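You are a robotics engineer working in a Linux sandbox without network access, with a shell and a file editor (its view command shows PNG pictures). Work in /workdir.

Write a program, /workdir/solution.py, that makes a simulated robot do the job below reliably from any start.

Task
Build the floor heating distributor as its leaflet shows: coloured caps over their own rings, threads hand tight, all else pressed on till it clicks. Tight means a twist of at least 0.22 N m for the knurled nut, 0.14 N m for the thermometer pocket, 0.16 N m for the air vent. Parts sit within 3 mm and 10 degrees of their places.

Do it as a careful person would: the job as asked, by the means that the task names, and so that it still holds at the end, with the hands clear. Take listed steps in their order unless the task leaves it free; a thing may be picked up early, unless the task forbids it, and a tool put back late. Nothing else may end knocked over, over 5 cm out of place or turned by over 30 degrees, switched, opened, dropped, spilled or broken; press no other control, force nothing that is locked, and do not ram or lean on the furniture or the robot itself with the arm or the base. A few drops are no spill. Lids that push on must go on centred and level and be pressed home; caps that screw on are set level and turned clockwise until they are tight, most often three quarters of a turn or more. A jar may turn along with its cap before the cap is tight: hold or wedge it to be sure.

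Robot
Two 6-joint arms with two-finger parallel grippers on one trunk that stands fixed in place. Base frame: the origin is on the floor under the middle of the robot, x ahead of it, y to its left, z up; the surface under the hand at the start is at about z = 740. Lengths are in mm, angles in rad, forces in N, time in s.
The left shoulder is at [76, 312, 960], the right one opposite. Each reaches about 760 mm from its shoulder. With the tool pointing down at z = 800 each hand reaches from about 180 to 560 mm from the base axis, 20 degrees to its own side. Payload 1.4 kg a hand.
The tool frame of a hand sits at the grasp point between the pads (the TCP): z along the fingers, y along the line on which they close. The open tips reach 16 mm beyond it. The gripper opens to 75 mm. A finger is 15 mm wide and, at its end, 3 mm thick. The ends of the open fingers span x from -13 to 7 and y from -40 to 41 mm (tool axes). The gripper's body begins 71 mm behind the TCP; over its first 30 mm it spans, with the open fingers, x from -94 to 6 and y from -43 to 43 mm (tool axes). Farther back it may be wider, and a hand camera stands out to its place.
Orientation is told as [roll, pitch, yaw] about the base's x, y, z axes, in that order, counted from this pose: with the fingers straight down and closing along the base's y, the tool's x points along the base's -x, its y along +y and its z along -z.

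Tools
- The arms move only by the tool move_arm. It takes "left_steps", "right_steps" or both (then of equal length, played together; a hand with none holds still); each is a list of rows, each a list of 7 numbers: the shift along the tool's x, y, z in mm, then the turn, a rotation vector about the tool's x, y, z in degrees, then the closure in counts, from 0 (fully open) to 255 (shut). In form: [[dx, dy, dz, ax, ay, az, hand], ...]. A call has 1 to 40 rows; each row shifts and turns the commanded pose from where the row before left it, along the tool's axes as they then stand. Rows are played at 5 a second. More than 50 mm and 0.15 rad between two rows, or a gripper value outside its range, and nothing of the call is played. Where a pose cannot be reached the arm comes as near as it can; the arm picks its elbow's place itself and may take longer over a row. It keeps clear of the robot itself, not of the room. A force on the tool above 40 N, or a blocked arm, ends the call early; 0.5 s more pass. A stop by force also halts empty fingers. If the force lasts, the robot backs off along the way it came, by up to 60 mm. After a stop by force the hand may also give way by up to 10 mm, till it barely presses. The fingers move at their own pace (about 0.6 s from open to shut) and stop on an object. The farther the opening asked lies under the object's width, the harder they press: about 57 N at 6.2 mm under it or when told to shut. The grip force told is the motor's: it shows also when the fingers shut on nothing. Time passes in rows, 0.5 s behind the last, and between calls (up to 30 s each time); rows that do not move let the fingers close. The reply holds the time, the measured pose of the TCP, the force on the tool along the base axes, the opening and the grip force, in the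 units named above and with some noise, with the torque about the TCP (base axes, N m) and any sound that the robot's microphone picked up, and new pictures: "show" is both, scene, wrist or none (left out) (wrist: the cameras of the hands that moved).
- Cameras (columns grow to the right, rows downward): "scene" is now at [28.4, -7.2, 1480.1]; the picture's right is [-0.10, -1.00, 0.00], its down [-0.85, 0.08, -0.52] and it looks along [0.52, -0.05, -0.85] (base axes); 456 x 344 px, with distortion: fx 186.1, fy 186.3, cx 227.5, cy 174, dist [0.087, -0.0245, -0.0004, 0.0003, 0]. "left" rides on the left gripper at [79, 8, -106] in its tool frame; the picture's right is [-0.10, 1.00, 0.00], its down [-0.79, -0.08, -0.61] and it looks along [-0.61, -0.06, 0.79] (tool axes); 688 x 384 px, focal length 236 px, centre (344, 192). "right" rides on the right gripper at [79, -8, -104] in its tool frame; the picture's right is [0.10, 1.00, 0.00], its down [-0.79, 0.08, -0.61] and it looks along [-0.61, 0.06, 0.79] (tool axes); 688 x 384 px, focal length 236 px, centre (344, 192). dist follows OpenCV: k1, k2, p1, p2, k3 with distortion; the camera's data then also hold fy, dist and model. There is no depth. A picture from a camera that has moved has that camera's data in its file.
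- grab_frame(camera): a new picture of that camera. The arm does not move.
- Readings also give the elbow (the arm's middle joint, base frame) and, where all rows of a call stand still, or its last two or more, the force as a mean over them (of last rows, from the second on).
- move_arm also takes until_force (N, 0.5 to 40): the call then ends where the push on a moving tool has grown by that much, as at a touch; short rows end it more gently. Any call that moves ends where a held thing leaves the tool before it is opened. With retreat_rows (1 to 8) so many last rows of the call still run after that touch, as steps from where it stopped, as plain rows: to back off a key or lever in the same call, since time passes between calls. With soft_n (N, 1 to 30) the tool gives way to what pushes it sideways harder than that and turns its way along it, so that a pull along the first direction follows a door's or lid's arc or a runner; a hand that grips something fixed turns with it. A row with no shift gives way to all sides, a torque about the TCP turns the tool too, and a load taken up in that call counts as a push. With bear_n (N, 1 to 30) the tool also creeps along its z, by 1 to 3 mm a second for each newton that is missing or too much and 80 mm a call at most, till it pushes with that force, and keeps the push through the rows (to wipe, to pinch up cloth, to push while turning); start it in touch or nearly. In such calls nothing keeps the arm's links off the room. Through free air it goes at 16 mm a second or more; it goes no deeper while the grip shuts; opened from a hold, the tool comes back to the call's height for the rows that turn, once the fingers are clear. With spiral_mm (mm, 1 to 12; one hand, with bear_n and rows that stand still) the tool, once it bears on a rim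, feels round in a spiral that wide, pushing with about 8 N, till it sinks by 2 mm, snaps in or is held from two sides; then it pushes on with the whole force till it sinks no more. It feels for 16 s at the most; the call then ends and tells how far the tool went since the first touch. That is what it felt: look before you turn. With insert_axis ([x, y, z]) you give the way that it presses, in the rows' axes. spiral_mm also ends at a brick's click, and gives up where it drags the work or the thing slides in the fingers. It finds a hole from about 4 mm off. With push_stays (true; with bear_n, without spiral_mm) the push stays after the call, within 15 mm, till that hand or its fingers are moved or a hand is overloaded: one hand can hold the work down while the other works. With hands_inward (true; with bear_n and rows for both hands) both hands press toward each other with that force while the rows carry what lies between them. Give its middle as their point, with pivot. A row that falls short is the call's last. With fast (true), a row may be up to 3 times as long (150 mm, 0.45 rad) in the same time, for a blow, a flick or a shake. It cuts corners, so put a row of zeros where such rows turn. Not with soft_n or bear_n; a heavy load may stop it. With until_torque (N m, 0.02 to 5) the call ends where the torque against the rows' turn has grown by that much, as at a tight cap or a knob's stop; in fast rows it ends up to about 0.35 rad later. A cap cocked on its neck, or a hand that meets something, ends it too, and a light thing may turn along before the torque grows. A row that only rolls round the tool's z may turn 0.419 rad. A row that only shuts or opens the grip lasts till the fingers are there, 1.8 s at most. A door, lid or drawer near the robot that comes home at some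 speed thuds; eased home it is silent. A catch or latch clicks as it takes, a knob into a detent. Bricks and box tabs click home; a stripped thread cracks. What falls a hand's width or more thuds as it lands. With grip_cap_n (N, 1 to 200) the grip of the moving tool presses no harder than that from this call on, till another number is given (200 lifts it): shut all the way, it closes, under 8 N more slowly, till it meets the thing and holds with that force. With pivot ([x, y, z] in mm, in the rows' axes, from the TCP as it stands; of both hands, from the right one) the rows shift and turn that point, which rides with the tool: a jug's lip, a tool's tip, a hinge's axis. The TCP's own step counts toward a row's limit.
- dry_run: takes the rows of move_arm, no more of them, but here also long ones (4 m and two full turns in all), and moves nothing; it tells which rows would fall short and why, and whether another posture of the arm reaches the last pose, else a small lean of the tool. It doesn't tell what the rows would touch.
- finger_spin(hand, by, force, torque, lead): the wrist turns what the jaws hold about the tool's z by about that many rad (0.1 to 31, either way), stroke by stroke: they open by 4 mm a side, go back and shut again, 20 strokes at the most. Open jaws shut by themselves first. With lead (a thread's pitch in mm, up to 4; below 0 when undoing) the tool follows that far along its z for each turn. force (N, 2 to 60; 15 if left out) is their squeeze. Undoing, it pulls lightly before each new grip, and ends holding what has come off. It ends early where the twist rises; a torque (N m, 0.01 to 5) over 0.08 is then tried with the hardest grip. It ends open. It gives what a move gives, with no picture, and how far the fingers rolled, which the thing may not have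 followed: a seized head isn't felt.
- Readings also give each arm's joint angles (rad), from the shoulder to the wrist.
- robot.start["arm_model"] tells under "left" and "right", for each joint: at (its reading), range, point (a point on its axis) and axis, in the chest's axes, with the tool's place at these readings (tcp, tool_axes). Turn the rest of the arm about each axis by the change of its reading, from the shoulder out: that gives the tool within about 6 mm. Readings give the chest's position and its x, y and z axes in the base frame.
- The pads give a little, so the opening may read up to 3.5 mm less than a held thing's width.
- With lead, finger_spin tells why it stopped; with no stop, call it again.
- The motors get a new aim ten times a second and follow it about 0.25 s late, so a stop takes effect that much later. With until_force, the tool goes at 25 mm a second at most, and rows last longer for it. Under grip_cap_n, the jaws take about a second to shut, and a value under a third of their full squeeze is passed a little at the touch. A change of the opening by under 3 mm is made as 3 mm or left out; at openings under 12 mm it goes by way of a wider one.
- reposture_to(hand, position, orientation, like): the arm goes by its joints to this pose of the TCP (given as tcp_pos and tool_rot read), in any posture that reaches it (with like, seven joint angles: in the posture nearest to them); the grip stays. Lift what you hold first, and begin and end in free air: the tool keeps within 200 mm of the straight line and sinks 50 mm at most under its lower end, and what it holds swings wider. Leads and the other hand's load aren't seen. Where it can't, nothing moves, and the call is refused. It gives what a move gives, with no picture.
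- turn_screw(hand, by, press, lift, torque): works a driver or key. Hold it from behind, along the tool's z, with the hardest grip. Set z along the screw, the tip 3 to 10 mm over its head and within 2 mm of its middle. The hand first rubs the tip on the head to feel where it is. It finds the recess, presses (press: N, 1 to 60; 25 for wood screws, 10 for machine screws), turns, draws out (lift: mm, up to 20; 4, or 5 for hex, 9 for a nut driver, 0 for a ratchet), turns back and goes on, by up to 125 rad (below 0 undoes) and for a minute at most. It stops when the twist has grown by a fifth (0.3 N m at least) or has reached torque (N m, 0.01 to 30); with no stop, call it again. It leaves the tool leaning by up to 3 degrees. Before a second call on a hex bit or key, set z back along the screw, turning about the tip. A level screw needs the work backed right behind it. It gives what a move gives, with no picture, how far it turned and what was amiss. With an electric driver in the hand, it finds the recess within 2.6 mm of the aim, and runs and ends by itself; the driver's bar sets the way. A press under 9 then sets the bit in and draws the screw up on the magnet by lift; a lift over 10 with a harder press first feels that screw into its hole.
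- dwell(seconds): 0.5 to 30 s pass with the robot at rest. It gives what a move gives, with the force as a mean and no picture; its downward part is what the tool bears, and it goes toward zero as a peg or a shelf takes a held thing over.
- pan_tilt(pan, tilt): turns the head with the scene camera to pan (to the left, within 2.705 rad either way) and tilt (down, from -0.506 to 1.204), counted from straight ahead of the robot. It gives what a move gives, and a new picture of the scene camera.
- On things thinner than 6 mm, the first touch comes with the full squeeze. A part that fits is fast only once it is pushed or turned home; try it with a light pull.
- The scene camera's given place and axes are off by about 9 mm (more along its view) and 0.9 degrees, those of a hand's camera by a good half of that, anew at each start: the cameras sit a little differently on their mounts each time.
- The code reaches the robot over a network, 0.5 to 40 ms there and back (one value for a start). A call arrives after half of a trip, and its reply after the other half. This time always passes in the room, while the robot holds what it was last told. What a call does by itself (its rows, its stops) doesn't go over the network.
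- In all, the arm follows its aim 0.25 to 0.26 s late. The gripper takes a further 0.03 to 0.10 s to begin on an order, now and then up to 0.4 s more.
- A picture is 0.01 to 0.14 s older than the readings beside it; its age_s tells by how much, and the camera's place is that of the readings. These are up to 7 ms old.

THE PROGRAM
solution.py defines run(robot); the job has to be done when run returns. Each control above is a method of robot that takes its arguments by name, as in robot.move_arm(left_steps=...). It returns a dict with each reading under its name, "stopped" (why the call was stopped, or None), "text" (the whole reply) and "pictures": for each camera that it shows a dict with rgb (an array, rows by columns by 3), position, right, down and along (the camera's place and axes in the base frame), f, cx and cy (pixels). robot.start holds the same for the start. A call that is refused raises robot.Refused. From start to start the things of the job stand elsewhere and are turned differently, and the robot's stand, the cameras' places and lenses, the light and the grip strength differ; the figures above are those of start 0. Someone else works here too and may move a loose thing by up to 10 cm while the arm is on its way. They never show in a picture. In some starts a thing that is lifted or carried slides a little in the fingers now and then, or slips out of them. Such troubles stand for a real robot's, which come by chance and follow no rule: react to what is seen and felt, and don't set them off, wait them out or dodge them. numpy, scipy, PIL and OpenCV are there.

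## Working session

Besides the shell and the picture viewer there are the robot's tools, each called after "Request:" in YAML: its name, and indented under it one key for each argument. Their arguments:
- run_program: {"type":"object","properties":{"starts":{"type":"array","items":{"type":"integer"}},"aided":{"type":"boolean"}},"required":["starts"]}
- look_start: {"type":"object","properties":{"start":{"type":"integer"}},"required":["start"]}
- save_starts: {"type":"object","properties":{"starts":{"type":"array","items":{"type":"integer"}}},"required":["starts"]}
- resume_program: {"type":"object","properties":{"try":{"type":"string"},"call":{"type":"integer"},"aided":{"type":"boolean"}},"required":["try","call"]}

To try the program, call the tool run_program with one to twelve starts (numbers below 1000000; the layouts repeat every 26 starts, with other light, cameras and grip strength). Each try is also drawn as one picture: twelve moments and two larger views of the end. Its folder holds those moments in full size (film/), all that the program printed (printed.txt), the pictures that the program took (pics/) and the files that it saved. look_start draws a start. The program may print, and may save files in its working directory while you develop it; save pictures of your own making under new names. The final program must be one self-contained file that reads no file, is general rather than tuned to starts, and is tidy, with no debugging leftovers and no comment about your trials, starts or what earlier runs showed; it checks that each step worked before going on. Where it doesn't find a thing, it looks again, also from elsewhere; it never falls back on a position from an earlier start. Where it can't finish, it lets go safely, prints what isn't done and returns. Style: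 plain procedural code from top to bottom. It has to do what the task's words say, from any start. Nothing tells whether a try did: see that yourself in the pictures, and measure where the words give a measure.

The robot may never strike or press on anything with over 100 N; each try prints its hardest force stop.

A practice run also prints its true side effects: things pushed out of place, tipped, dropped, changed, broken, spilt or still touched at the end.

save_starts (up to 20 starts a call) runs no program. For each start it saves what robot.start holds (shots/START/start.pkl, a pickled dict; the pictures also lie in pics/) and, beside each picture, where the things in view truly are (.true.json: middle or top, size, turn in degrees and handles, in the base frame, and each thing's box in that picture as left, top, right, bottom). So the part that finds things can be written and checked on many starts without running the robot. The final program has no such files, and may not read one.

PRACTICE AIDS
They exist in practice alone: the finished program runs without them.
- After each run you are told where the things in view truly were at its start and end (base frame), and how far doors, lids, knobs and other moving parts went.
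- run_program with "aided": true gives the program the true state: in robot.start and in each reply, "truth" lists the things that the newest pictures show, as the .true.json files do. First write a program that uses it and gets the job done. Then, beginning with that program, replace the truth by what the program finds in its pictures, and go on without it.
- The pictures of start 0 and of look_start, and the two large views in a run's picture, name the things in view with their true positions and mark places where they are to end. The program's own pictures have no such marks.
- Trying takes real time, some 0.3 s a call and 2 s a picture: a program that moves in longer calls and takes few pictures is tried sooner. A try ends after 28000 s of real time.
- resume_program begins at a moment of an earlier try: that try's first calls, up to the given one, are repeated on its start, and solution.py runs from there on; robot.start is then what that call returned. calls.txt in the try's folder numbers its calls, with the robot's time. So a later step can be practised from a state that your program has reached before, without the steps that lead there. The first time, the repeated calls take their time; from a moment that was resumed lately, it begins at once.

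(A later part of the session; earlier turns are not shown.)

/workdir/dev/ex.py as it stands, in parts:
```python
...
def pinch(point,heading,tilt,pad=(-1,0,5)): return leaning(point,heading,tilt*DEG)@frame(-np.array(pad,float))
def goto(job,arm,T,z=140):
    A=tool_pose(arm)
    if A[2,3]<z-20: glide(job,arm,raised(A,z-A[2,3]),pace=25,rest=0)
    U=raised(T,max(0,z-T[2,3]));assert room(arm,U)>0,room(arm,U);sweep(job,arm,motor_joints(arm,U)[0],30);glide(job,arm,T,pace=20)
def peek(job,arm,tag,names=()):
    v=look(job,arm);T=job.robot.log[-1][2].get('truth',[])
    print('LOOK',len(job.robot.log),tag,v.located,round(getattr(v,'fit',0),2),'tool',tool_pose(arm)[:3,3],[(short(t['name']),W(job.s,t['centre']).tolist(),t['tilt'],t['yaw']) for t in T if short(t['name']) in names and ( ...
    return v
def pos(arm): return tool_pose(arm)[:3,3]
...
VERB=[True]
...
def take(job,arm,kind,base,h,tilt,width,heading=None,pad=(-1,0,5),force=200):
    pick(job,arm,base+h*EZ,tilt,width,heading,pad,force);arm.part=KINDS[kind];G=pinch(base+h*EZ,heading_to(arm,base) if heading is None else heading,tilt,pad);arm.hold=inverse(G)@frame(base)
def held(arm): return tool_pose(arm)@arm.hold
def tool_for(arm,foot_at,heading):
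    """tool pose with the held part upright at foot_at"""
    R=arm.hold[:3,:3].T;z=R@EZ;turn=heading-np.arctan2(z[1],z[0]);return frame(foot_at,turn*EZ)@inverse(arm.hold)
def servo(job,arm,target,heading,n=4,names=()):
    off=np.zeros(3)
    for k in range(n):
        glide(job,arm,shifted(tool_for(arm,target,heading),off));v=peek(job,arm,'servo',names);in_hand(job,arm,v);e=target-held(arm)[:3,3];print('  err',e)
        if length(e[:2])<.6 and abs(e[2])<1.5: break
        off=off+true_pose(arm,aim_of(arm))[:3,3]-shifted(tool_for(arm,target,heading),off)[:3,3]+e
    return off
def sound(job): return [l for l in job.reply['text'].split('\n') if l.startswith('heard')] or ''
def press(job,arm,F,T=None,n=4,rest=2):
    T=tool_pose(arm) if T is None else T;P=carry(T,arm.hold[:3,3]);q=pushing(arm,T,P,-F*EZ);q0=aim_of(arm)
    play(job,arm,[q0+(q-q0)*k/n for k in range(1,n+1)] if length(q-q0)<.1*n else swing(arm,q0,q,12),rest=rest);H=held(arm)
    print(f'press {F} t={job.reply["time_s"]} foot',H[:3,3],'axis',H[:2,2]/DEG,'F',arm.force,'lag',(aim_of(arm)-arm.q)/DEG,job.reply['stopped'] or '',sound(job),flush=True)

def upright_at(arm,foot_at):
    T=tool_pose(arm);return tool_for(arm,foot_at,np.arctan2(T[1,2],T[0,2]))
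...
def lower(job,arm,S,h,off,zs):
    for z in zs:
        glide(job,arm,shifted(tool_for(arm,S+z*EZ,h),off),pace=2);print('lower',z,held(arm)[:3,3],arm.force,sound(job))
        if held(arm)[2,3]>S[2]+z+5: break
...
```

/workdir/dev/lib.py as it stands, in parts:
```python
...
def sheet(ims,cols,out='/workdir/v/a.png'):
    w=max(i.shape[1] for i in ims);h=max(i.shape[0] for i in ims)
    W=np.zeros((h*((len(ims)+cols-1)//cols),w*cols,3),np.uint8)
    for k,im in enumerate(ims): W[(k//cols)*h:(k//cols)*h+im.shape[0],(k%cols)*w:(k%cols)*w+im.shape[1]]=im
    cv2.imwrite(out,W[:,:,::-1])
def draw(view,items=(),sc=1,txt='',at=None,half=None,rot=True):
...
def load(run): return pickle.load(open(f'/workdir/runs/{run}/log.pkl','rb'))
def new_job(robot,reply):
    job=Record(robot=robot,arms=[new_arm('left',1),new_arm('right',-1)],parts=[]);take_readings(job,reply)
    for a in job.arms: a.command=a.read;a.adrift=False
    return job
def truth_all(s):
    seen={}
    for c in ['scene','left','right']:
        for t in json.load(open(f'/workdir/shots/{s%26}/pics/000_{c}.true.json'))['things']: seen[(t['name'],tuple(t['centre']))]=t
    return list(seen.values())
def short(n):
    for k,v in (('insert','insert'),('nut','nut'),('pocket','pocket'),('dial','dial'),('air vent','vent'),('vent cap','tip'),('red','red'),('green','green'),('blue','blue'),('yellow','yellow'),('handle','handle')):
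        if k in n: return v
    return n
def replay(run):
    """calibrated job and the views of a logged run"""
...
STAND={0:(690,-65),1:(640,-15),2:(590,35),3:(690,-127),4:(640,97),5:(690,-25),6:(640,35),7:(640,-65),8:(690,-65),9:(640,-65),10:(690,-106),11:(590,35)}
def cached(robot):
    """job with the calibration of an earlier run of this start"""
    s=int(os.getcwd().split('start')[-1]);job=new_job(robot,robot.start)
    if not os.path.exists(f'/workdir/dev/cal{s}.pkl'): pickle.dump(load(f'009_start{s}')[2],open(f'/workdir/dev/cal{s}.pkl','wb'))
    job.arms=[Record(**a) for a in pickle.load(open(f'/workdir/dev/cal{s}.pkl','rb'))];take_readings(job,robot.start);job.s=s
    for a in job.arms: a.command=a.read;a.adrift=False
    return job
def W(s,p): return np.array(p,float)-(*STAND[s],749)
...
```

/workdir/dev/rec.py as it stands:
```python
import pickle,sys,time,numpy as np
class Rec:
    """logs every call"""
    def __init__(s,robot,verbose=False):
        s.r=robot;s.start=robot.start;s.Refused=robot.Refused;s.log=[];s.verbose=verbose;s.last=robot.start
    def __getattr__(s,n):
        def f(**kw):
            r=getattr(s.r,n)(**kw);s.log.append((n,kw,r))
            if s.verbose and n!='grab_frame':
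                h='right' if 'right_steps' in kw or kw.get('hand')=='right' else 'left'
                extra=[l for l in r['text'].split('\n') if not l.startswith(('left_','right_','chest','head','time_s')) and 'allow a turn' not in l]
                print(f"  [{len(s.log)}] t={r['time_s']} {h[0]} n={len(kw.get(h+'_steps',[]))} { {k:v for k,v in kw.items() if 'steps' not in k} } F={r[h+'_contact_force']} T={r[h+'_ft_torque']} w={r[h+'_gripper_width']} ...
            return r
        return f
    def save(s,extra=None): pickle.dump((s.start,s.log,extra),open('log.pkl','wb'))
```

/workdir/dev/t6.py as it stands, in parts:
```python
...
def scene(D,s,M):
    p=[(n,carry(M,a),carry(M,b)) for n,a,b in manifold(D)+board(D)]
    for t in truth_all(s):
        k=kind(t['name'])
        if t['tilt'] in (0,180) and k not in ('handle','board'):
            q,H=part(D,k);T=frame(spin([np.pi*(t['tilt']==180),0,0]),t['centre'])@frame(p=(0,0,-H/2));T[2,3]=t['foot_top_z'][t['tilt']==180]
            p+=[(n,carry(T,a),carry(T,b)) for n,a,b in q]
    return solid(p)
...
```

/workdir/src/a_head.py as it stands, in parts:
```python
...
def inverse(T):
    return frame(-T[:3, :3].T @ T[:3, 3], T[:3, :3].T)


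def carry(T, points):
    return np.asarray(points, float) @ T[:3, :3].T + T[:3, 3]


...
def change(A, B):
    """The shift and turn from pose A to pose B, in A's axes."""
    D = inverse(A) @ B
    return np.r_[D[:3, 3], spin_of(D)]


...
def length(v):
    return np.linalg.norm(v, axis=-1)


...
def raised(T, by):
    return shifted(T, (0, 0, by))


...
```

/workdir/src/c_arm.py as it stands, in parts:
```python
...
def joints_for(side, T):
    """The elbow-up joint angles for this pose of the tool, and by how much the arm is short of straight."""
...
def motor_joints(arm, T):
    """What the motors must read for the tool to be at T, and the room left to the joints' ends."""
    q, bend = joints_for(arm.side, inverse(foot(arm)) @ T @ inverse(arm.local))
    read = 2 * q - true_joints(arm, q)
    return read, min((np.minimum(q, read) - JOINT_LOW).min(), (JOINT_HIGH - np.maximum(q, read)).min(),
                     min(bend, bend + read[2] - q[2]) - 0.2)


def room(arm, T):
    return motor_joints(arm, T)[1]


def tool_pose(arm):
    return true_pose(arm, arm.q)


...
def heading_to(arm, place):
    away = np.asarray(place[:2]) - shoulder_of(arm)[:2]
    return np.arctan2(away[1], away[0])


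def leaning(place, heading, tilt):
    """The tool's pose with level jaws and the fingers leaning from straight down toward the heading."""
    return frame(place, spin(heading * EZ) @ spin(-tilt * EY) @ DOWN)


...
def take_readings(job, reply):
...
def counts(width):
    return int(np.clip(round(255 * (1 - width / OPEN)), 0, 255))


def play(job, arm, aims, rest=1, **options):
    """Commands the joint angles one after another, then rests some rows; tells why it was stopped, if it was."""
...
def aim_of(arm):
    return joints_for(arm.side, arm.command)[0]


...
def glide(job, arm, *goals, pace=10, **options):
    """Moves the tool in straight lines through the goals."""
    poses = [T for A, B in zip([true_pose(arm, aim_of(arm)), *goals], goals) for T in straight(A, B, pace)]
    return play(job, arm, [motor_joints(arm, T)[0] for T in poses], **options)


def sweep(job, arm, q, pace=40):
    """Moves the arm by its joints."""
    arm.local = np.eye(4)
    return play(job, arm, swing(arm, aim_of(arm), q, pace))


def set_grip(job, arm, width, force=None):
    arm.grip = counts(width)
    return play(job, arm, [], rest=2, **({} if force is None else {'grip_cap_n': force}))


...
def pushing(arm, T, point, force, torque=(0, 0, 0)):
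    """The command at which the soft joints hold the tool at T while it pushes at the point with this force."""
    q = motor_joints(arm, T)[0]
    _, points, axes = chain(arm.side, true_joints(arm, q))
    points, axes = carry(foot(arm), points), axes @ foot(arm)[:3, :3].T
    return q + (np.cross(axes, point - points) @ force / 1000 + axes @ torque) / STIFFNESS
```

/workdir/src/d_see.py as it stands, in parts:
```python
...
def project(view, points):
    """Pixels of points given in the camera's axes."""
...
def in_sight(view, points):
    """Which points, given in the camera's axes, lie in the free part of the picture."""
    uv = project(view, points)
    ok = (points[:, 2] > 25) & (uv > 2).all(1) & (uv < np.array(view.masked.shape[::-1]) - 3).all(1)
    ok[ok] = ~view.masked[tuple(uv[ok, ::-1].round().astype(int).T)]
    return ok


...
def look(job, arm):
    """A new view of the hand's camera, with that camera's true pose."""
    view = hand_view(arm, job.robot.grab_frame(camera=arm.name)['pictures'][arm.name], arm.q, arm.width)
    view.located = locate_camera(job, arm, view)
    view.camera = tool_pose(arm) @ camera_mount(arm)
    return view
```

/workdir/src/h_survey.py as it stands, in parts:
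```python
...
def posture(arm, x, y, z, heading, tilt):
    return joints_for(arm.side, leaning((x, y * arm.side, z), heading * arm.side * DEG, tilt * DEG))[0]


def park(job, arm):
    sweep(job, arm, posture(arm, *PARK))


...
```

View /workdir/runs/014_start11/film.png

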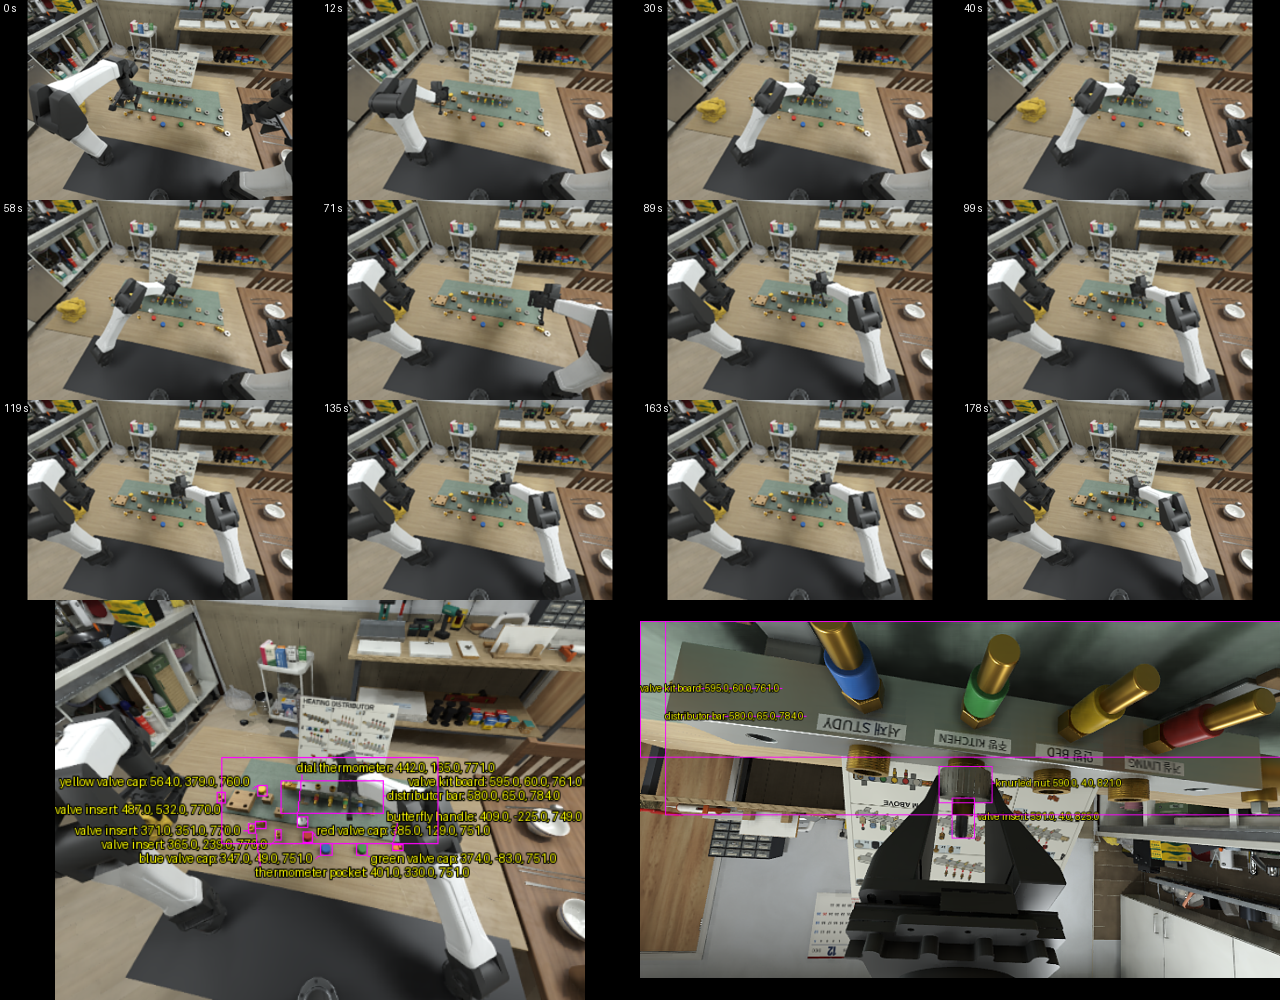

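```bash
cd /workdir; tail -5 runs/014_start11/calls.txt | cut -c1-300; cat runs/014_start11/printed.txt | head; python3 - <<'E'
import sys; sys.path.insert(0,'dev')
from lib import *
j=json.load(open('/workdir/shots/11/pics/000_scene.true.json'));print([k for k in j]); 
for k in j:
    if k!='things': print(k,j[k])
s=set()
for n in range(26):
    for t in truth_all(n):
        s.add((t['name'],tuple(t['size'])))
print(s)
E
```

```text
130 172.6 s grab_frame
131 173.8 s move_arm
132 175.7 s move_arm
133 177.6 s move_arm
134 178.3 s move_arm
['time_s', 'things']
time_s 0.0
{('butterfly handle', (60.0, 18.0, 24.0)), ('thermometer pocket', (27.0, 26.0, 42.0)), ('air vent', (32.0, 32.0, 66.0)), ('red valve cap', (36.0, 36.0, 23.0)), ('blue valve cap', (36.0, 36.0, 23.0)), ('green valve cap', (36.0, 36.0, 23.0)), ('vent cap', (17.0, 17.0, 16.0)), ('valve insert', (23.0, 23.0, 60.0)), ('yellow valve cap', (36.0, 36.0, 23.0)), ('knurled nut', (34.0, 32.0, 18.0)), ('dial thermometer', (42.0, 42.0, 44.0))}
```

```bash
cd /workdir; cat >> dev/ex.py <<'E'

def again(run):
    """decorator: go on from the end of that run, with its arms"""
    def deco(f):
        def go(robot):
            sys.stdout=open('out.txt','w');robot=Rec(robot,VERB[0]);job=new_job(robot,robot.start);job.s=int(run.split('start')[-1].split('_')[0])
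            job.arms=[Record(**a) for a in load(run)[2]];take_readings(job,robot.start)
            try: f(job,robot,*job.arms)
            finally: robot.save([vars(a) for a in job.arms])
        return go
    return deco
def true_of(job,name,near):
    T=[t for t in job.robot.log[-1][2].get('truth',[]) if short(t['name'])==name and length(W(job.s,t['centre'])[:2]-near[:2])<25]
    return [(W(job.s,t['centre']).tolist(),t['tilt'],t['yaw']) for t in T]
def strokes2(job,arm,P,tilt,n,half,width,F=2,force=200,pad=(1,0,8),name='nut',stop=9,every=1):
    h0=heading_to(arm,P);P=np.array(P,float)
    for k in range(n):
        G=lambda a: pinch(P,h0+a*DEG,tilt,pad)
        arm.grip=counts(width);play(job,arm,[],rest=1);h=tool_pose(arm);a0=(np.arctan2(h[1,2],h[0,2])-h0)/DEG
        play(job,arm,[motor_joints(arm,G(a))[0] for a in np.linspace(a0,half,int(abs(half-a0)/7)+2)[1:]])
        if k%every==0: look(job,arm);print('   true',true_of(job,name,P))
        set_grip(job,arm,0,force);worst=0
        for a0,a1 in ((half,0),(0,-half)):
            play(job,arm,[pushing(arm,G(a),P,-F*EZ) for a in np.linspace(a0,a1,6)[1:]],rest=2);T=tool_pose(arm);c=carry(T,pad);at=(np.arctan2(T[1,2],T[0,2])-h0)/DEG
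            tz=arm.torque[2]+np.cross(T[:3,3]-c,arm.force)[2]/1000;worst=max(worst,tz)
            print(f' s{k} to {a1}: at {at:.1f}',c.round(1),'F',arm.force,'Tz %.2f %.2f'%(arm.torque[2],tz),'lag',((aim_of(arm)-arm.q)/DEG).round(1),'w',arm.width,job.reply['stopped'] or '',sound(job),flush=True)
        play(job,arm,[motor_joints(arm,pinch(P,np.arctan2(T[1,2],T[0,2]),tilt,pad))[0]],rest=0)
        if worst>stop: break
E
cat > solution.py <<'E'
import sys; sys.path.insert(0,'/workdir/dev')
from ex import *
VERB[0]=False
@again('014_start11')
def run(job,robot,L,R):
    strokes2(job,R,np.r_[0,-31,72.],46,24,30,50,stop=.2,every=2)
    print('calls',len(robot.log))
E
```

```text
(no output)
```

Request:
resume_program:
  try: "014_start11"
  call: 134
  aided: true

```text
start 11: the program ran to its end; ended at 292 s after 78 calls; force stops 0; side effects: wj nut2 is still touched; picture: runs/015_start11/film.png
truly, at the start (base frame, mm): valve insert middle [487.0, 532.0, 770.0], turned 169.0 degrees; valve insert middle [491.0, 368.0, 779.0], turned 20.0 degrees; valve insert middle [365.0, 239.0, 770.0], turned 111.0 degrees; valve insert middle [371.0, 351.0, 770.0], turned -178.0 degrees; knurled nut middle [483.0, -366.0, 758.0], turned 91.0 degrees; knurled nut middle [371.0, -398.0, 749.0], turned -86.0 degrees; knurled nut middle [508.0, -272.0, 758.0], turned 106.0 degrees; knurled nut middle [554.0, -382.0, 758.0], turned -56.0 degrees; red valve cap middle [385.0, 129.0, 751.0], turned 135.0 degrees; yellow valve cap middle [564.0, 379.0, 760.0], turned 55.0 degrees; green valve cap middle [374.0, -83.0, 751.0], turned 152.0 degrees; blue valve cap middle [347.0, 49.0, 751.0], turned -104.0 degrees; thermometer pocket middle [401.0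, 330.0, 751.0], turned 40.0 degrees; dial thermometer middle [441.0, 165.0, 771.0], turned -172.0 degrees; air vent middle [392.0, -349.0, 756.0], turned 70.0 degrees; vent cap middle [442.0, -147.0, 757.0], turned -171.0 degrees
truly, at the end (base frame, mm): valve insert middle [487.0, 532.0, 770.0], turned 169.0 degrees; valve insert middle [591.0, 4.0, 825.0], turned -8.0 degrees; valve insert middle [365.0, 239.0, 770.0], turned 111.0 degrees; valve insert middle [371.0, 351.0, 770.0], turned -178.0 degrees; knurled nut middle [483.0, -366.0, 758.0], turned 91.0 degrees; knurled nut middle [590.0, 4.0, 818.0], turned 114.0 degrees; knurled nut middle [554.0, -382.0, 758.0], turned -56.0 degrees; red valve cap middle [385.0, 129.0, 751.0], turned 135.0 degrees; yellow valve cap middle [564.0, 379.0, 760.0], turned 55.0 degrees; green valve cap middle [374.0, -83.0, 751.0], turned 152.0 degrees; blue valve cap middle [347.0, 49.0, 751.0], turned -104.0 degrees; thermometer pocket middle [401.0, 330.0, 751.0], turned 40.0 degrees; dial thermometer middle [442.0, 165.0, 771.0], turned -172.0 degrees; air vent middle [392.0, -349.0, 756.0], turned 70.0 degrees; vent cap middle [442.0, -147.0, 757.0], turned -171.0 degrees; butterfly handle middle [409.0, -225.0, 749.0], turned -85.0 degrees
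```

```bash
cd /workdir; ls -d runs/*|tail -1; cut -c1-220 $(ls -d runs/*|tail -1)/out.txt | sed 's/  */ /g'
```

```text
runs/015_start11
 true [([0.0, -31.0, 72.0], 0, 97.0)]
 s0 to 0: at 0.2 [ -0.1 -30.2 68.6] F [1. 0.7 2.8] Tz 0.03 0.03 lag [-0. -0.4 0.6 1.5 0.1 0. ] w 31.9 
 s0 to -30: at -30.1 [ 0. -30.5 68.8] F [1.2 0.6 3.1] Tz 0.05 0.05 lag [ 0. -0.5 1.1 0.7 -0.3 -0.3] w 31.9 
 s1 to 0: at 0.4 [ -0.4 -29.9 68.7] F [ 0.2 -1.2 1.1] Tz 0.06 0.07 lag [-0. -0.3 0.5 1.6 0.3 -0.3] w 32.9 
 s1 to -30: at -29.3 [ -0.6 -29.6 68.5] F [-3.5 -3. 1.8] Tz 0.11 0.12 lag [ 0. -0.1 0.1 1.8 0.1 0.1] w 32.9 
 true [([0.0, -31.0, 71.0], 0, -23.0)]
 s2 to 0: at 0.5 [ -0.4 -31.5 69.6] F [0.3 1.3 3.4] Tz 0.03 0.03 lag [ 0.1 -0.2 0.7 0.9 0.5 0.3] w 32.8 
 s2 to -30: at -29.3 [ -0.9 -30.6 69.7] F [-1.9 -0.5 2.2] Tz -0.02 -0.02 lag [ 0.1 0.2 -0.2 1.8 0.2 0.7] w 32.8 
 s3 to 0: at 0.8 [ -0.1 -30. 69.9] F [-0.8 -1.3 1.7] Tz 0.06 0.06 lag [ 0.1 -0.3 0.8 1.2 0.6 0.1] w 31.9 
 s3 to -30: at -29.7 [ -0.2 -29.8 69.7] F [-2.4 -2.3 3.4] Tz 0.03 0.04 lag [ 0. -0.2 0.7 1. -0.1 -0.2] w 31.9 
 true [([0.0, -31.0, 71.0], 0, -142.0)]
 s4 to 0: at 0.2 [ 0.4 -29.5 69.1] F [1.6 1. 3.9] Tz 0.03 0.03 lag [-0.1 -0.4 0.8 1.4 0.1 -0.1] w 32.9 
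 s4 to -30: at -29.4 [ 0.5 -30.3 69.3] F [-1.9 -1.8 1.1] Tz 0.03 0.04 lag [ 0.1 -0.2 0.5 1.4 0.1 0.4] w 32.9 
 s5 to 0: at 0.3 [ -1.1 -30.1 68.4] F [0.1 0.9 2.9] Tz -0.01 -0.01 lag [-0.1 -0.2 0.4 1.5 0.1 0.1] w 32.8 
 s5 to -30: at -29.7 [ -1.2 -30. 68.2] F [-4.6 -4.4 1.7] Tz 0.05 0.07 lag [-0. -0.3 0.7 0.9 -0.1 0.2] w 32.8 
 true [([0.0, -31.0, 70.0], 0, 98.0)]
 s6 to 0: at 0.6 [ 0.1 -30.2 69.9] F [1.5 0.6 4.8] Tz 0.07 0.07 lag [ 0.1 -0.2 0.7 1.4 0.5 0.1] w 31.9 
 s6 to -30: at -29.2 [ 0.2 -29.9 70. ] F [-2.4 -1.1 3.5] Tz 0.04 0.05 lag [ 0.1 -0. 0.2 1.8 0.1 0.5] w 31.9 
 s7 to 0: at 0.3 [ -0.9 -30.2 68.7] F [2.5 1.9 2.1] Tz 0.06 0.06 lag [-0. -0.1 0.2 1.8 0.2 -0.2] w 32.9 
 s7 to -30: at -29.2 [ -0.6 -29.8 68.7] F [1.7 1. 1.3] Tz 0.06 0.06 lag [ 0.1 -0.1 0.2 1.5 0.3 0.2] w 32.9 
 true [([0.0, -31.0, 70.0], 0, -20.0)]
 s8 to 0: at 0.3 [ 0.7 -30.9 70.5] F [0.8 0.7 4.1] Tz 0.10 0.10 lag [ 0.1 -0. 0.2 2. 0.3 0.2] w 32.6 
 s8 to -30: at -29.7 [ 0.2 -30.5 70.2] F [-1.4 -3.1 2.6] Tz 0.09 0.11 lag [ 0. -0.1 0.5 1.3 -0.2 0.4] w 32.4 
 s9 to 0: at 0.4 [ -0.7 -30.8 68.4] F [2. 1.7 3.7] Tz 0.07 0.07 lag [ 0. -0.3 0.5 1.5 0.3 0.1] w 32.2 
 s9 to -30: at -29.4 [ -1. -30.3 68.3] F [-4. -2.4 1.2] Tz 0.10 0.11 lag [ 0.1 -0.3 0.7 0.9 0.3 0.1] w 32.2 
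 true [([0.0, -31.0, 69.0], 0, -139.0)]
 s10 to 0: at 0.3 [ 0.2 -30. 70.2] F [-1.6 -1.5 0.9] Tz 0.04 0.04 lag [-0. -0.1 0.3 1.8 0.2 0.1] w 32.9 
 s10 to -30: at -29.6 [ 0.1 -29.8 69.9] F [-1.3 -0.8 2.2] Tz 0.07 0.07 lag [-0. -0.1 0.2 1.7 -0.2 0.2] w 32.9 
 s11 to 0: at 1.0 [ -0.3 -30.1 70.5] F [-0.2 -0.2 3.7] Tz 0.15 0.15 lag [ 0.1 -0.2 0.9 1. 0.8 0.6] w 32.2 
 s11 to -30: at -27.2 [ -1.5 -28.9 70.1] F [-1.3 -3.6 1.8] Tz 0.76 0.78 lag [0.2 0.1 0.4 1.3 1.9 3.5] w 32.0 
calls 78
```

```bash
cd /workdir; for r in 009_start0 009_start5 010_start1 011_start1 012_start1 013_start1 014_start11 015_start11; do echo $r $(tail -1 runs/$r/calls.txt | cut -c1-30) $(ls -l --time-style=+%T runs/$r | awk '{print $6,$7}' | tr '\n' ' '); done; ls -l --time-style=+%T runs/015_start11/pics | awk '{print $6,$7}' | grep png; ls -l --time-style=+%T runs/014_start11/pics | awk '{print $6,$7}' | grep png|tr '\n' ' '; nproc; uptime
```

```text
009_start0 49 58.1 s move_arm 00:00:00 calls.txt 06:56:21 film 00:00:00 film.png 06:56:09 log.pkl 06:56:09 out.txt 06:53:31 printed.txt 06:53:30 solution.py
009_start5 49 60.4 s move_arm 00:00:00 calls.txt 06:56:26 film 00:00:00 film.png 06:56:11 log.pkl 06:56:11 out.txt 06:53:30 printed.txt 06:53:30 solution.py
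010_start1 52 71.6 s grab_frame 00:00:00 calls.txt 07:03:27 film 00:00:00 film.png 07:02:10 log.pkl 07:02:10 out.txt 07:02:09 pics 06:58:49 printed.txt 06:58:49 solution.py
011_start1 65 100.7 s pan_tilt 00:00:00 calls.txt 07:12:44 film 00:00:00 film.png 07:11:22 log.pkl 07:11:16 out.txt 07:11:22 pics 07:05:31 printed.txt 07:05:31 solution.py
012_start1 9 12.5 s move_arm 00:00:00 calls.txt 07:15:47 film 00:00:00 film.png 07:15:13 log.pkl 07:15:13 out.txt 07:15:10 pics 07:15:13 printed.txt 07:14:44 solution.py
013_start1 74 88.3 s grab_frame 00:00:00 calls.txt 07:22:38 film 00:00:00 film.png 07:22:08 log.pkl 07:22:08 out.txt 07:22:08 pics 07:16:33 printed.txt 07:16:32 solution.py
014_start11 134 178.3 s move_arm 00:00:00 calls.txt 07:39:02 film 00:00:00 film.png 07:37:37 log.pkl 07:37:31 out.txt 07:36:59 pics 07:24:38 printed.txt 07:24:37 solution.py
015_start11 212 292.3 s move_arm 00:00:00 calls.txt 08:02:48 film 00:00:00 film.png 08:00:32 log.pkl 08:00:32 out.txt 07:59:15 pics 07:41:10 printed.txt 07:41:09 solution.py
00:00:00 165_right.png
00:00:00 179_right.png
00:00:00 194_right.png
00:00:00 209_right.png
00:00:00 223_right.png
00:00:00 237_right.png
00:00:00 000_left.png 00:00:00 000_right.png 00:00:00 000_scene.png 00:00:00 006_left.png 00:00:00 011_left.png 00:00:00 017_left.png 00:00:00 019_left.png 00:00:00 021_left.png 00:00:00 023_left.png 00:00:00 029_left.png 00:00:00 042_left.png 00:00:00 049_left.png 00:00:00 054_left.png 00:00:00 063_right.png 00:00:00 068_right.png 00:00:00 074_right.png 00:00:00 076_right.png 00:00:00 078_right.png 00:00:00 080_right.png 00:00:00 091_right.png 00:00:00 099_right.png 00:00:00 107_right.png 00:00:00 115_right.png 00:00:00 124_right.png 00:00:00 132_right.png 00:00:00 140_right.png 00:00:00 148_right.png 00:00:00 156_right.png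 2
 08:03:05 up  1:58,  0 users,  load average: 0.00, 0.00, 0.00
```

```bash
cd /workdir; cat > dev/t11.py <<'E'
from lib import *
for run in ['010_start1','011_start1','013_start1','014_start11','015_start11']:
    print(run,[(k+1,l) for k,(n,kw,r) in enumerate(load(run)[1]) for l in r['text'].split('\n') if l.startswith('heard') or 'click' in l])
start,log,arms=load('014_start11');ims=[]
G=[(k+1,r) for k,(n,kw,r) in enumerate(log) if n=='grab_frame']
print([k for k,_ in G])
for k,r in G[4:10]:
    p=list(r['pictures'].values())[0];ims.append(draw(p['rgb'],sc=4,at=(350,175),half=(50,55),txt=str(k)))
    print(k,[(W(11,t['centre']),t['yaw'],t['tilt']) for t in r['truth'] if 'insert' in t['name'] and abs(t['centre'][0]-590)<9])
sheet(ims,3)
E
cd dev; python3 t11.py
```

```text
010_start1 []
011_start1 []
013_start1 [(53, 'heard: thud')]
014_start11 []
015_start11 []
[5, 9, 14, 16, 18, 20, 25, 34, 40, 44, 51, 55, 60, 62, 64, 66, 75, 81, 88, 95, 102, 109, 116, 123, 130]
18 [(array([  0., -31., 102.]), -10.0, 1)]
20 [(array([  1., -32., 106.]), -10.0, 0)]
25 [(array([  0., -31.,  76.]), -10.0, 1)]
34 [(array([  1., -31.,  76.]), -8.0, 0)]
40 [(array([  1., -31.,  76.]), -8.0, 2)]
44 [(array([  1., -31.,  76.]), -8.0, 0)]
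```

View /workdir/v/a.png

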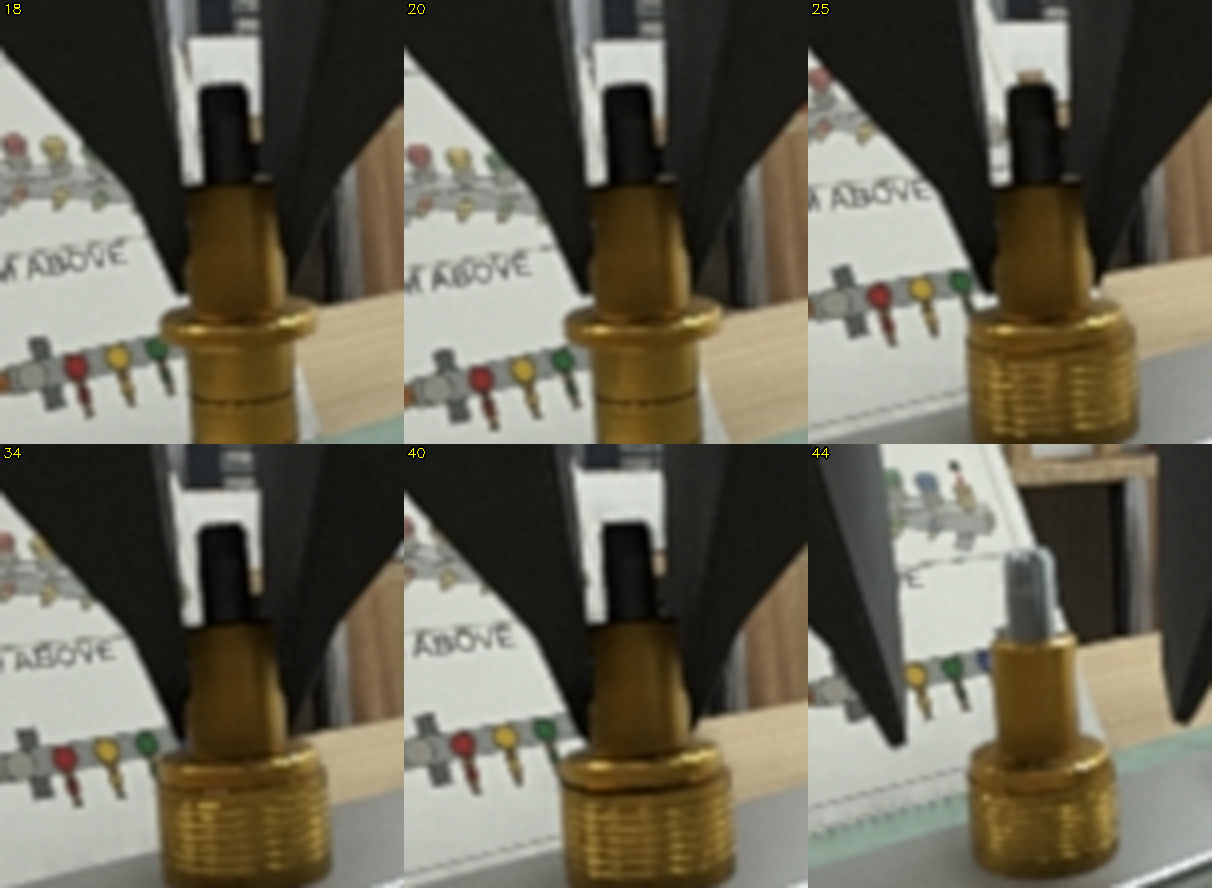

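```bash
cd /workdir; cat > dev/t12.py <<'E'
from lib import *
ims=[];D={}
for s in range(12):
    job,views,truth=replay(f'009_start{s}')
    D[s]=([Record(rgb=v.rgb,camera=v.camera,focal=v.focal,centre=v.centre,q=v.q,side=v.arm.side,mount=v.arm.mount) for v in views],truth)
    for t in truth:
        if 'handle' in t['name']:
            P=W(s,t['centre']);print(s,P,t['yaw'],t['tilt'],t['foot_top_z'])
            c=[(length(P-v.camera[:3,3]),k) for k,v in enumerate(views) if in_sight(v,carry(inverse(v.camera),[P]))[0]]
            for d,k in sorted(c)[:2]:
                v=views[k];ims.append(draw(v,sc=2.4,at=project(v,carry(inverse(v.camera),P)),half=42,txt=f'{s} {d:.0f} y{t["yaw"]} t{t["tilt"]}'))
pickle.dump(D,open('survey.pkl','wb'))
sheet(ims,6)
E
cd dev; python3 t12.py
```

```text
1 [-215. -280.    0.] 1.0 90 [740.0, 758.0]
2 [-186. -142.    0.] 114.0 90 [740.0, 758.0]
```

View /workdir/v/a.png

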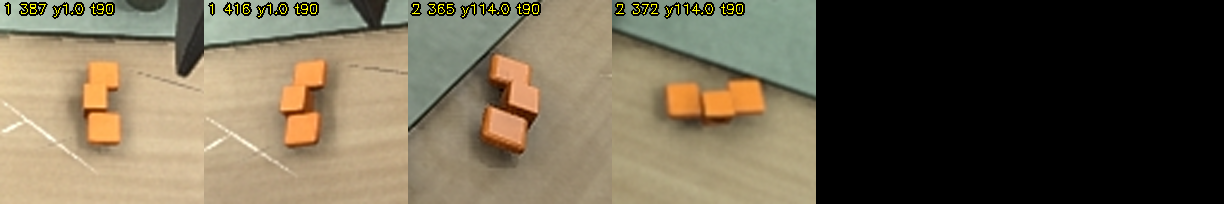

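```bash
cd /workdir; cat > dev/t13.py <<'E'
from lib import *
D=pickle.load(open('survey.pkl','rb'));ALL={}
for s in range(12):
    T={(t['name'],tuple(t['centre'])):t for t in truth_all(s)+D[s][1]}
    L=[]
    for t in T.values():
        if not any(u['name']==t['name'] and length(np.subtract(u['centre'],t['centre']))<6 for u in L): L.append(t)
    ALL[s]=L
    print(s,STAND[s],len(L),'; '.join(f"{short(t['name'])} {t['centre'][0]:.0f},{t['centre'][1]:.0f}"+('b' if t['centre'][2]-t['size'][2]/2>745 and t['tilt']<5 else '')+(f" t{t['tilt']}y{t['yaw']:.0f}" if t['tilt']>3 else '') for t in sorted(L,key=lambda t:t['name']) if 'board' not in t['name'] and 'bar' not in t['name']))
pickle.dump(ALL,open('all.pkl','wb'))
E
cd dev; python3 t13.py
```

```text
0 (690, -65) 16 vent 557,-371 t90y41; blue 475,6; dial 469,75; green 473,-140; nut 484,-433; nut 563,-426b; nut 658,-380b; nut 652,-468b; red 556,4b; pocket 485,190 t90y-51; insert 700,298b; insert 658,429; insert 697,381b; insert 566,247b; tip 532,-142b; yellow 382,248
1 (640, -15) 17 vent 575,-260b; blue 450,-21; handle 425,-295 t90y1; dial 416,316; green 390,-102; nut 577,-318b; nut 518,-328b; nut 306,-339; nut 486,-436 t30y-71; red 426,89; pocket 606,370 t90y-173; insert 455,412; insert 446,189; insert 516,296b; insert 510,246b; tip 542,-160b; yellow 673,369b
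2 (590, 35) 17 vent 609,-223 t90y178; blue 440,-4b; handle 404,-107 t90y114; dial 361,349; green 374,-262; nut 457,-285b; nut 442,-345b; nut 524,-285b; nut 524,-352b; red 369,31; pocket 392,379 t76y40; insert 367,463 t81y52; insert 567,395b; insert 405,198; insert 608,465b; tip 299,-74; yellow 619,385b
3 (690, -127) 16 vent 663,-366 t90y4; blue 482,-163; dial 547,14 t180y-102; green 520,-391 t22y-123; nut 646,-479b; nut 433,-499; nut 516,-536 t19y167; nut 580,-525b; red 435,-12; pocket 503,202 t75y100; insert 508,295; insert 689,177b; insert 496,348; insert 624,408; tip 447,-238; yellow 567,221b
4 (640, 97) 16 vent 433,-236 t90y96; blue 487,128b; dial 635,542b; green 335,-100; nut 502,-334b; nut 348,-279; nut 604,-248b; nut 583,-346 t30y136; red 418,160; pocket 491,377 t90y155; insert 400,273 t81y101; insert 481,256b; insert 517,593; insert 623,460b; tip 442,-175; yellow 326,466
5 (690, -25) 16 vent 659,-318 t90y70; blue 436,-16; dial 626,334b; green 457,-114; nut 537,-355b; nut 608,-434b; nut 435,-372; nut 653,-379b; red 450,83; pocket 680,270 t90y27; insert 698,359b; insert 514,103; insert 486,179; insert 513,479; tip 457,-294; yellow 374,230
6 (640, 35) 16 vent 575,-210b; blue 408,129; dial 513,466 t11y60; green 330,-222; nut 297,-297; nut 515,-320b; nut 577,-274b; nut 608,-395 t32y14; red 525,81b; pocket 442,412 t90y66; insert 498,355b; insert 433,317; insert 638,458b; insert 438,195; tip 410,-49; yellow 510,165b
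7 (640, -65) 16 vent 575,-310b; blue 510,-103b; dial 410,334; green 391,-169; nut 598,-488b; nut 523,-379b; nut 588,-426b; nut 372,-382; red 384,-103; pocket 432,406 t90y162; insert 504,419; insert 526,274b; insert 656,323b; insert 525,119b; tip 509,-210b; yellow 470,269 t22y-178
8 (690, -65) 16 vent 625,-310b; blue 500,36; dial 460,357; green 440,-152; nut 472,-385; nut 566,-463b; nut 562,-378b; nut 624,-474b; red 443,-32; pocket 525,250 t94y-53; insert 701,367b; insert 463,228; insert 476,169 t81y-108; insert 473,103; tip 420,-216; yellow 422,164
9 (640, -65) 16 vent 575,-310b; blue 382,-83; dial 655,240b; green 360,-196; nut 546,-410b; nut 352,-429; nut 415,-390; nut 577,-496 t30y70; red 468,-13 t20y-128; pocket 516,273 t90y-109; insert 584,463 t81y-151; insert 494,399b; insert 454,282; insert 423,338; tip 432,-187; yellow 371,93
10 (690, -106) 16 vent 661,-346 t90y-122; blue 501,-90; dial 634,218b; green 569,-367b; nut 557,-435b; nut 465,-475; nut 522,-514 t26y-124; nut 651,-498b; red 423,-139; pocket 704,287 t90y71; insert 471,42; insert 577,210b; insert 584,412; insert 492,106; tip 467,-205; yellow 392,166
11 (590, 35) 16 vent 392,-349 t90y70; blue 347,49; dial 441,165 t180y-172; green 374,-83; nut 483,-366b; nut 371,-398; nut 508,-272b; nut 554,-382b; red 385,129; pocket 401,330 t75y40; insert 487,532; insert 491,368b; insert 365,239; insert 371,351; tip 442,-147b; yellow 564,379b
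```

```bash
cd /workdir; cat >> dev/ex.py <<'E'

def hd(arm): T=tool_pose(arm);return np.arctan2(T[1,2],T[0,2])
def tz(arm,P): return arm.torque[2]+np.cross(pos(arm)-P,arm.force)[2]/1000
def screw(job,arm,P,tilt,n,half,width,name,force=200,stop=.15,step=8,pad=(1,0,8),pitch=1.5,F=2):
    h0=heading_to(arm,P);P=np.array(P,float);total=0
    for k in range(n):
        G=lambda a: pinch(P,h0+a*DEG,tilt,pad)
        arm.grip=counts(width);a0=(hd(arm)-h0)/DEG
        play(job,arm,[motor_joints(arm,G(a))[0] for a in [a0,*np.linspace(a0,half,int(abs(half-a0)/8)+2)[1:]]],rest=0)
        if k%5==0: look(job,arm);print('   true',true_of(job,name,P))
        set_grip(job,arm,0,force);a0=(hd(arm)-h0)/DEG
        why=play(job,arm,[pushing(arm,G(a),P,-F*EZ) for a in np.linspace(half,-half,int(2*half/step)+2)[1:]],rest=0,**({'until_torque':stop} if stop else {}));at=(hd(arm)-h0)/DEG;total+=a0-at;P[2]-=pitch*(a0-at)/360
        print(f' s{k} t={job.reply["time_s"]} {a0:.1f}..{at:.1f} sum {total:.0f}',carry(tool_pose(arm),pad).round(1),'F',arm.force,'Tz %.2f'%tz(arm,P),'w',arm.width,arm_gf(job,arm),why or '',sound(job),flush=True)
        if why or tz(arm,P)>.25: break
    return P
def arm_gf(job,arm): return job.reply[arm.name+'_gripper_force']
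def fine(job,arm,P,tilt,steps,name,pad=(1,0,8)):
    h=hd(arm)
    for d in steps:
        play(job,arm,[motor_joints(arm,pinch(P,h-d*DEG,tilt,pad))[0]],rest=2)
        print(f'  fine {d}: at {(h-hd(arm))/DEG:.1f} Tz {tz(arm,P):.2f}',arm.force,arm.width,job.reply['stopped'] or '',sound(job),flush=True)
        if sound(job) or job.reply['stopped']: break
    look(job,arm);print('   true',true_of(job,name,P))
    play(job,arm,[motor_joints(arm,pinch(P,hd(arm),tilt,pad))[0]],rest=1)
def regrip(job,arm,P,tilt,half,width,pad=(1,0,8),force=200):
    h0=heading_to(arm,P);arm.grip=counts(width);a0=(hd(arm)-h0)/DEG
    play(job,arm,[motor_joints(arm,pinch(P,h0+a*DEG,tilt,pad))[0] for a in [a0,*np.linspace(a0,half,int(abs(half-a0)/8)+2)[1:]]],rest=0);set_grip(job,arm,0,force)
def let_go(job,arm,width):
    set_grip(job,arm,width);arm.part=None;glide(job,arm,raised(tool_pose(arm),45),pace=20)
def put(job,arm,S,above,zs,name):
    h=heading_to(arm,S);goto(job,arm,tool_for(arm,S+(above+8)*EZ,h),z=max(140,S[2]+above+50));off=servo(job,arm,S+above*EZ,h,3,[name]);lower(job,arm,S,h,off,zs);look(job,arm);print('   true',true_of(job,name,S))
def click(job,arm,name,forces):
    T=upright_at(arm,held(arm)[:3,3]);P=T[:3,3]
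    for F in forces:
        press(job,arm,F,upright_at(arm,held(arm)[:3,3]),n=3)
        if sound(job) or job.reply['stopped']: break
    look(job,arm);print('   true',true_of(job,name,P));glide(job,arm,T,pace=8);print('unloaded',held(arm)[:3,3],arm.force)
    look(job,arm);print('   true',true_of(job,name,P))
    for F in (-3,-6):
        press(job,arm,F,upright_at(arm,held(arm)[:3,3]),n=3)
    look(job,arm);print('   pulled',true_of(job,name,P));glide(job,arm,T,pace=8)
def around(job,arm,P,views):
    for dh,tilt,up in views:
        T=leaning(P+up*EZ,heading_to(arm,P)+dh*DEG,tilt*DEG)
        if room(arm,T)>0.03: goto(job,arm,T,z=90);look(job,arm)
E
cat > solution.py <<'E'
import sys; sys.path.insert(0,'/workdir/dev')
from ex import *
VERB[0]=False
def insert(job,L,at,y):
    take(job,L,'insert',W(job.s,at),39,48,45);S=np.array([0,y,SEAT_TOP]);put(job,L,S,4,(-8,-20,-27),'insert');return S
def away(job,a): goto(job,a,pinch((-100,100*a.side,170),0,40));park(job,a)
def nut(job,R,at,S):
    take(job,R,'nut',W(job.s,at),11,46,60,pad=(1,0,8));put(job,R,S,30,(15,3,-5,-9),'nut')
def cap(job,a,name,at,S):
    take(job,a,name,W(job.s,at),12,46,62,pad=(1,0,8));put(job,a,S,40,(30,24,20,16,12),name);click(job,a,name,(3,6,9,12,15,18,21,24));let_go(job,a,60);look(job,a);print('   true',true_of(job,name,S))
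def vent(job,R,at):
    take(job,R,'vent',W(job.s,at),38,40,60,pad=(1,0,8));S=np.array([0,VENT_Y,BAR_TOP]);put(job,R,S,4,(-1,-4,-7,-10),'vent');return np.r_[S[:2],carry(tool_pose(R),(1,0,8))[2]]
def tip(job,R,at):
    take(job,R,'tip',W(job.s,at),10,46,45,pad=(1,0,8));S=np.array([0,VENT_Y,112.]);put(job,R,S,5,(-2,-6,-9,-12),'tip');click(job,R,'tip',(3,6,9,12,15,18,21,24));let_go(job,R,50);look(job,R);print('   true',true_of(job,'tip',S))
V=((0,10,60),(0,45,45),(50,35,40),(-50,35,40),(0,25,30))
@wrap
def run(job,robot,L,R):
    s=job.s;park(job,R);park(job,L)
    if s==11:
        S=insert(job,L,(491,368,749),-31);click(job,L,'insert',(6,12,18));let_go(job,L,40);away(job,L);cap(job,R,'green',(374,-83,740),S)
    if s in(2,6):
        S=insert(job,L,(567,395,749) if s==2 else (498,355,749),-31);let_go(job,L,40);away(job,L);nut(job,R,(524,-285,749) if s==2 else (515,-320,749),S)
        P=screw(job,R,np.r_[S[:2],74],46,22,35,48,'nut',force=200 if s==2 else 12,stop=.15 if s==2 else None)
        if s==2: regrip(job,R,P,46,30,48);fine(job,R,P,46,[*range(1,13),14,16,18,20,23,26,30,35,40,45,50],'nut')
        else: regrip(job,R,P,46,30,48,force=12);fine(job,R,P,46,[2,4,6,8,12,16,24],'nut');set_grip(job,R,48);set_grip(job,R,48,200);let_go(job,R,50);cap(job,R,'green',(330,-222,740),S)
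    if s in(7,9,8):
        P=vent(job,R,(STAND[s][0]-65,-310,749+4));P=screw(job,R,P,40,24,35,46,'vent',force=12 if s==8 else 200,stop=None if s==8 else .12,step=8 if s!=9 else 4,pitch=1)
        regrip(job,R,P,40,30,46,force=12 if s==8 else 200);fine(job,R,P,40,{7:[1,2,3,4],9:[*range(1,13),14,16,18,20,23,26,30,35,40,45,50],8:[2,4,6,8,12,16,24]}[s],'vent');set_grip(job,R,46,200);let_go(job,R,50)
        if s!=9: tip(job,R,{7:(509,-210,749),8:(420,-216,740)}[s])
    if s==1:
        around(job,R,W(s,(425,-295,749)),V+((90,10,30),(-90,10,30)));around(job,R,W(s,(306,-339,749)),((0,0,100),(0,-10,150)));around(job,R,W(s,(575,-260,780)),V[1:4]);around(job,R,W(s,(542,-160,757)),V[1:4]);around(job,R,W(s,(486,-436,757)),V[:4]);park(job,R)
        around(job,L,W(s,(416,316,775)),V);around(job,L,W(s,(455,412,775)),V[1:4])
    if s==4:
        around(job,L,W(s,(491,377,755)),V);around(job,L,W(s,(400,273,750)),V);park(job,L);around(job,R,W(s,(433,-236,756)),V)
    if s==3:
        around(job,L,W(s,(547,14,775)),V);around(job,L,W(s,(503,202,751)),V);park(job,L);around(job,R,W(s,(520,-391,755)),V)
        for name,at,h in (('green',(520,-391,744),12),('nut',(516,-536,743),11)):
            take(job,R,name,W(s,at),h,40,70,pad=(1,0,8));peek(job,R,'leaning pick',[name]);glide(job,R,raised(tool_pose(R),0));goto(job,R,pinch(W(s,(420,-330 if name=='nut' else -400,740+h+1)),0,40,(1,0,8)));let_go(job,R,60);peek(job,R,'put',[name])
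    if s in(0,5,10):
        a=R if s==5 else L;rng=np.random.default_rng(s);out=[];sweep(job,a,posture(a,400,300,900,0,10));robot.log.clear();t0=time.time()
        while len(out)<1500 and time.time()-t0<600:
            D=rng.uniform(170,470);b=rng.uniform(-1.2,.8)*a.side;P=np.array([60+D*np.cos(b),300*a.side+D*np.sin(b),rng.choice([rng.uniform(745,790),rng.uniform(790,960)])])
            T=leaning(P,b+rng.uniform(-2.2,2.2),rng.uniform(-55,60)*DEG);q,bend=joints_for(a.side,T)
            if min((q-JOINT_LOW).min(),(JOINT_HIGH-q).min(),bend-.2)<.02: continue
            d=change(a.command,T);r=robot.r.dry_run(**{a.name+'_steps':[[*map(float,d[:3]),*map(float,d[3:]/DEG),0]]});out.append((T,q,r['text']))
        pickle.dump(out,open('probe.pkl','wb'));print(len(out),time.time()-t0)
E
```

```text
(no output)
```

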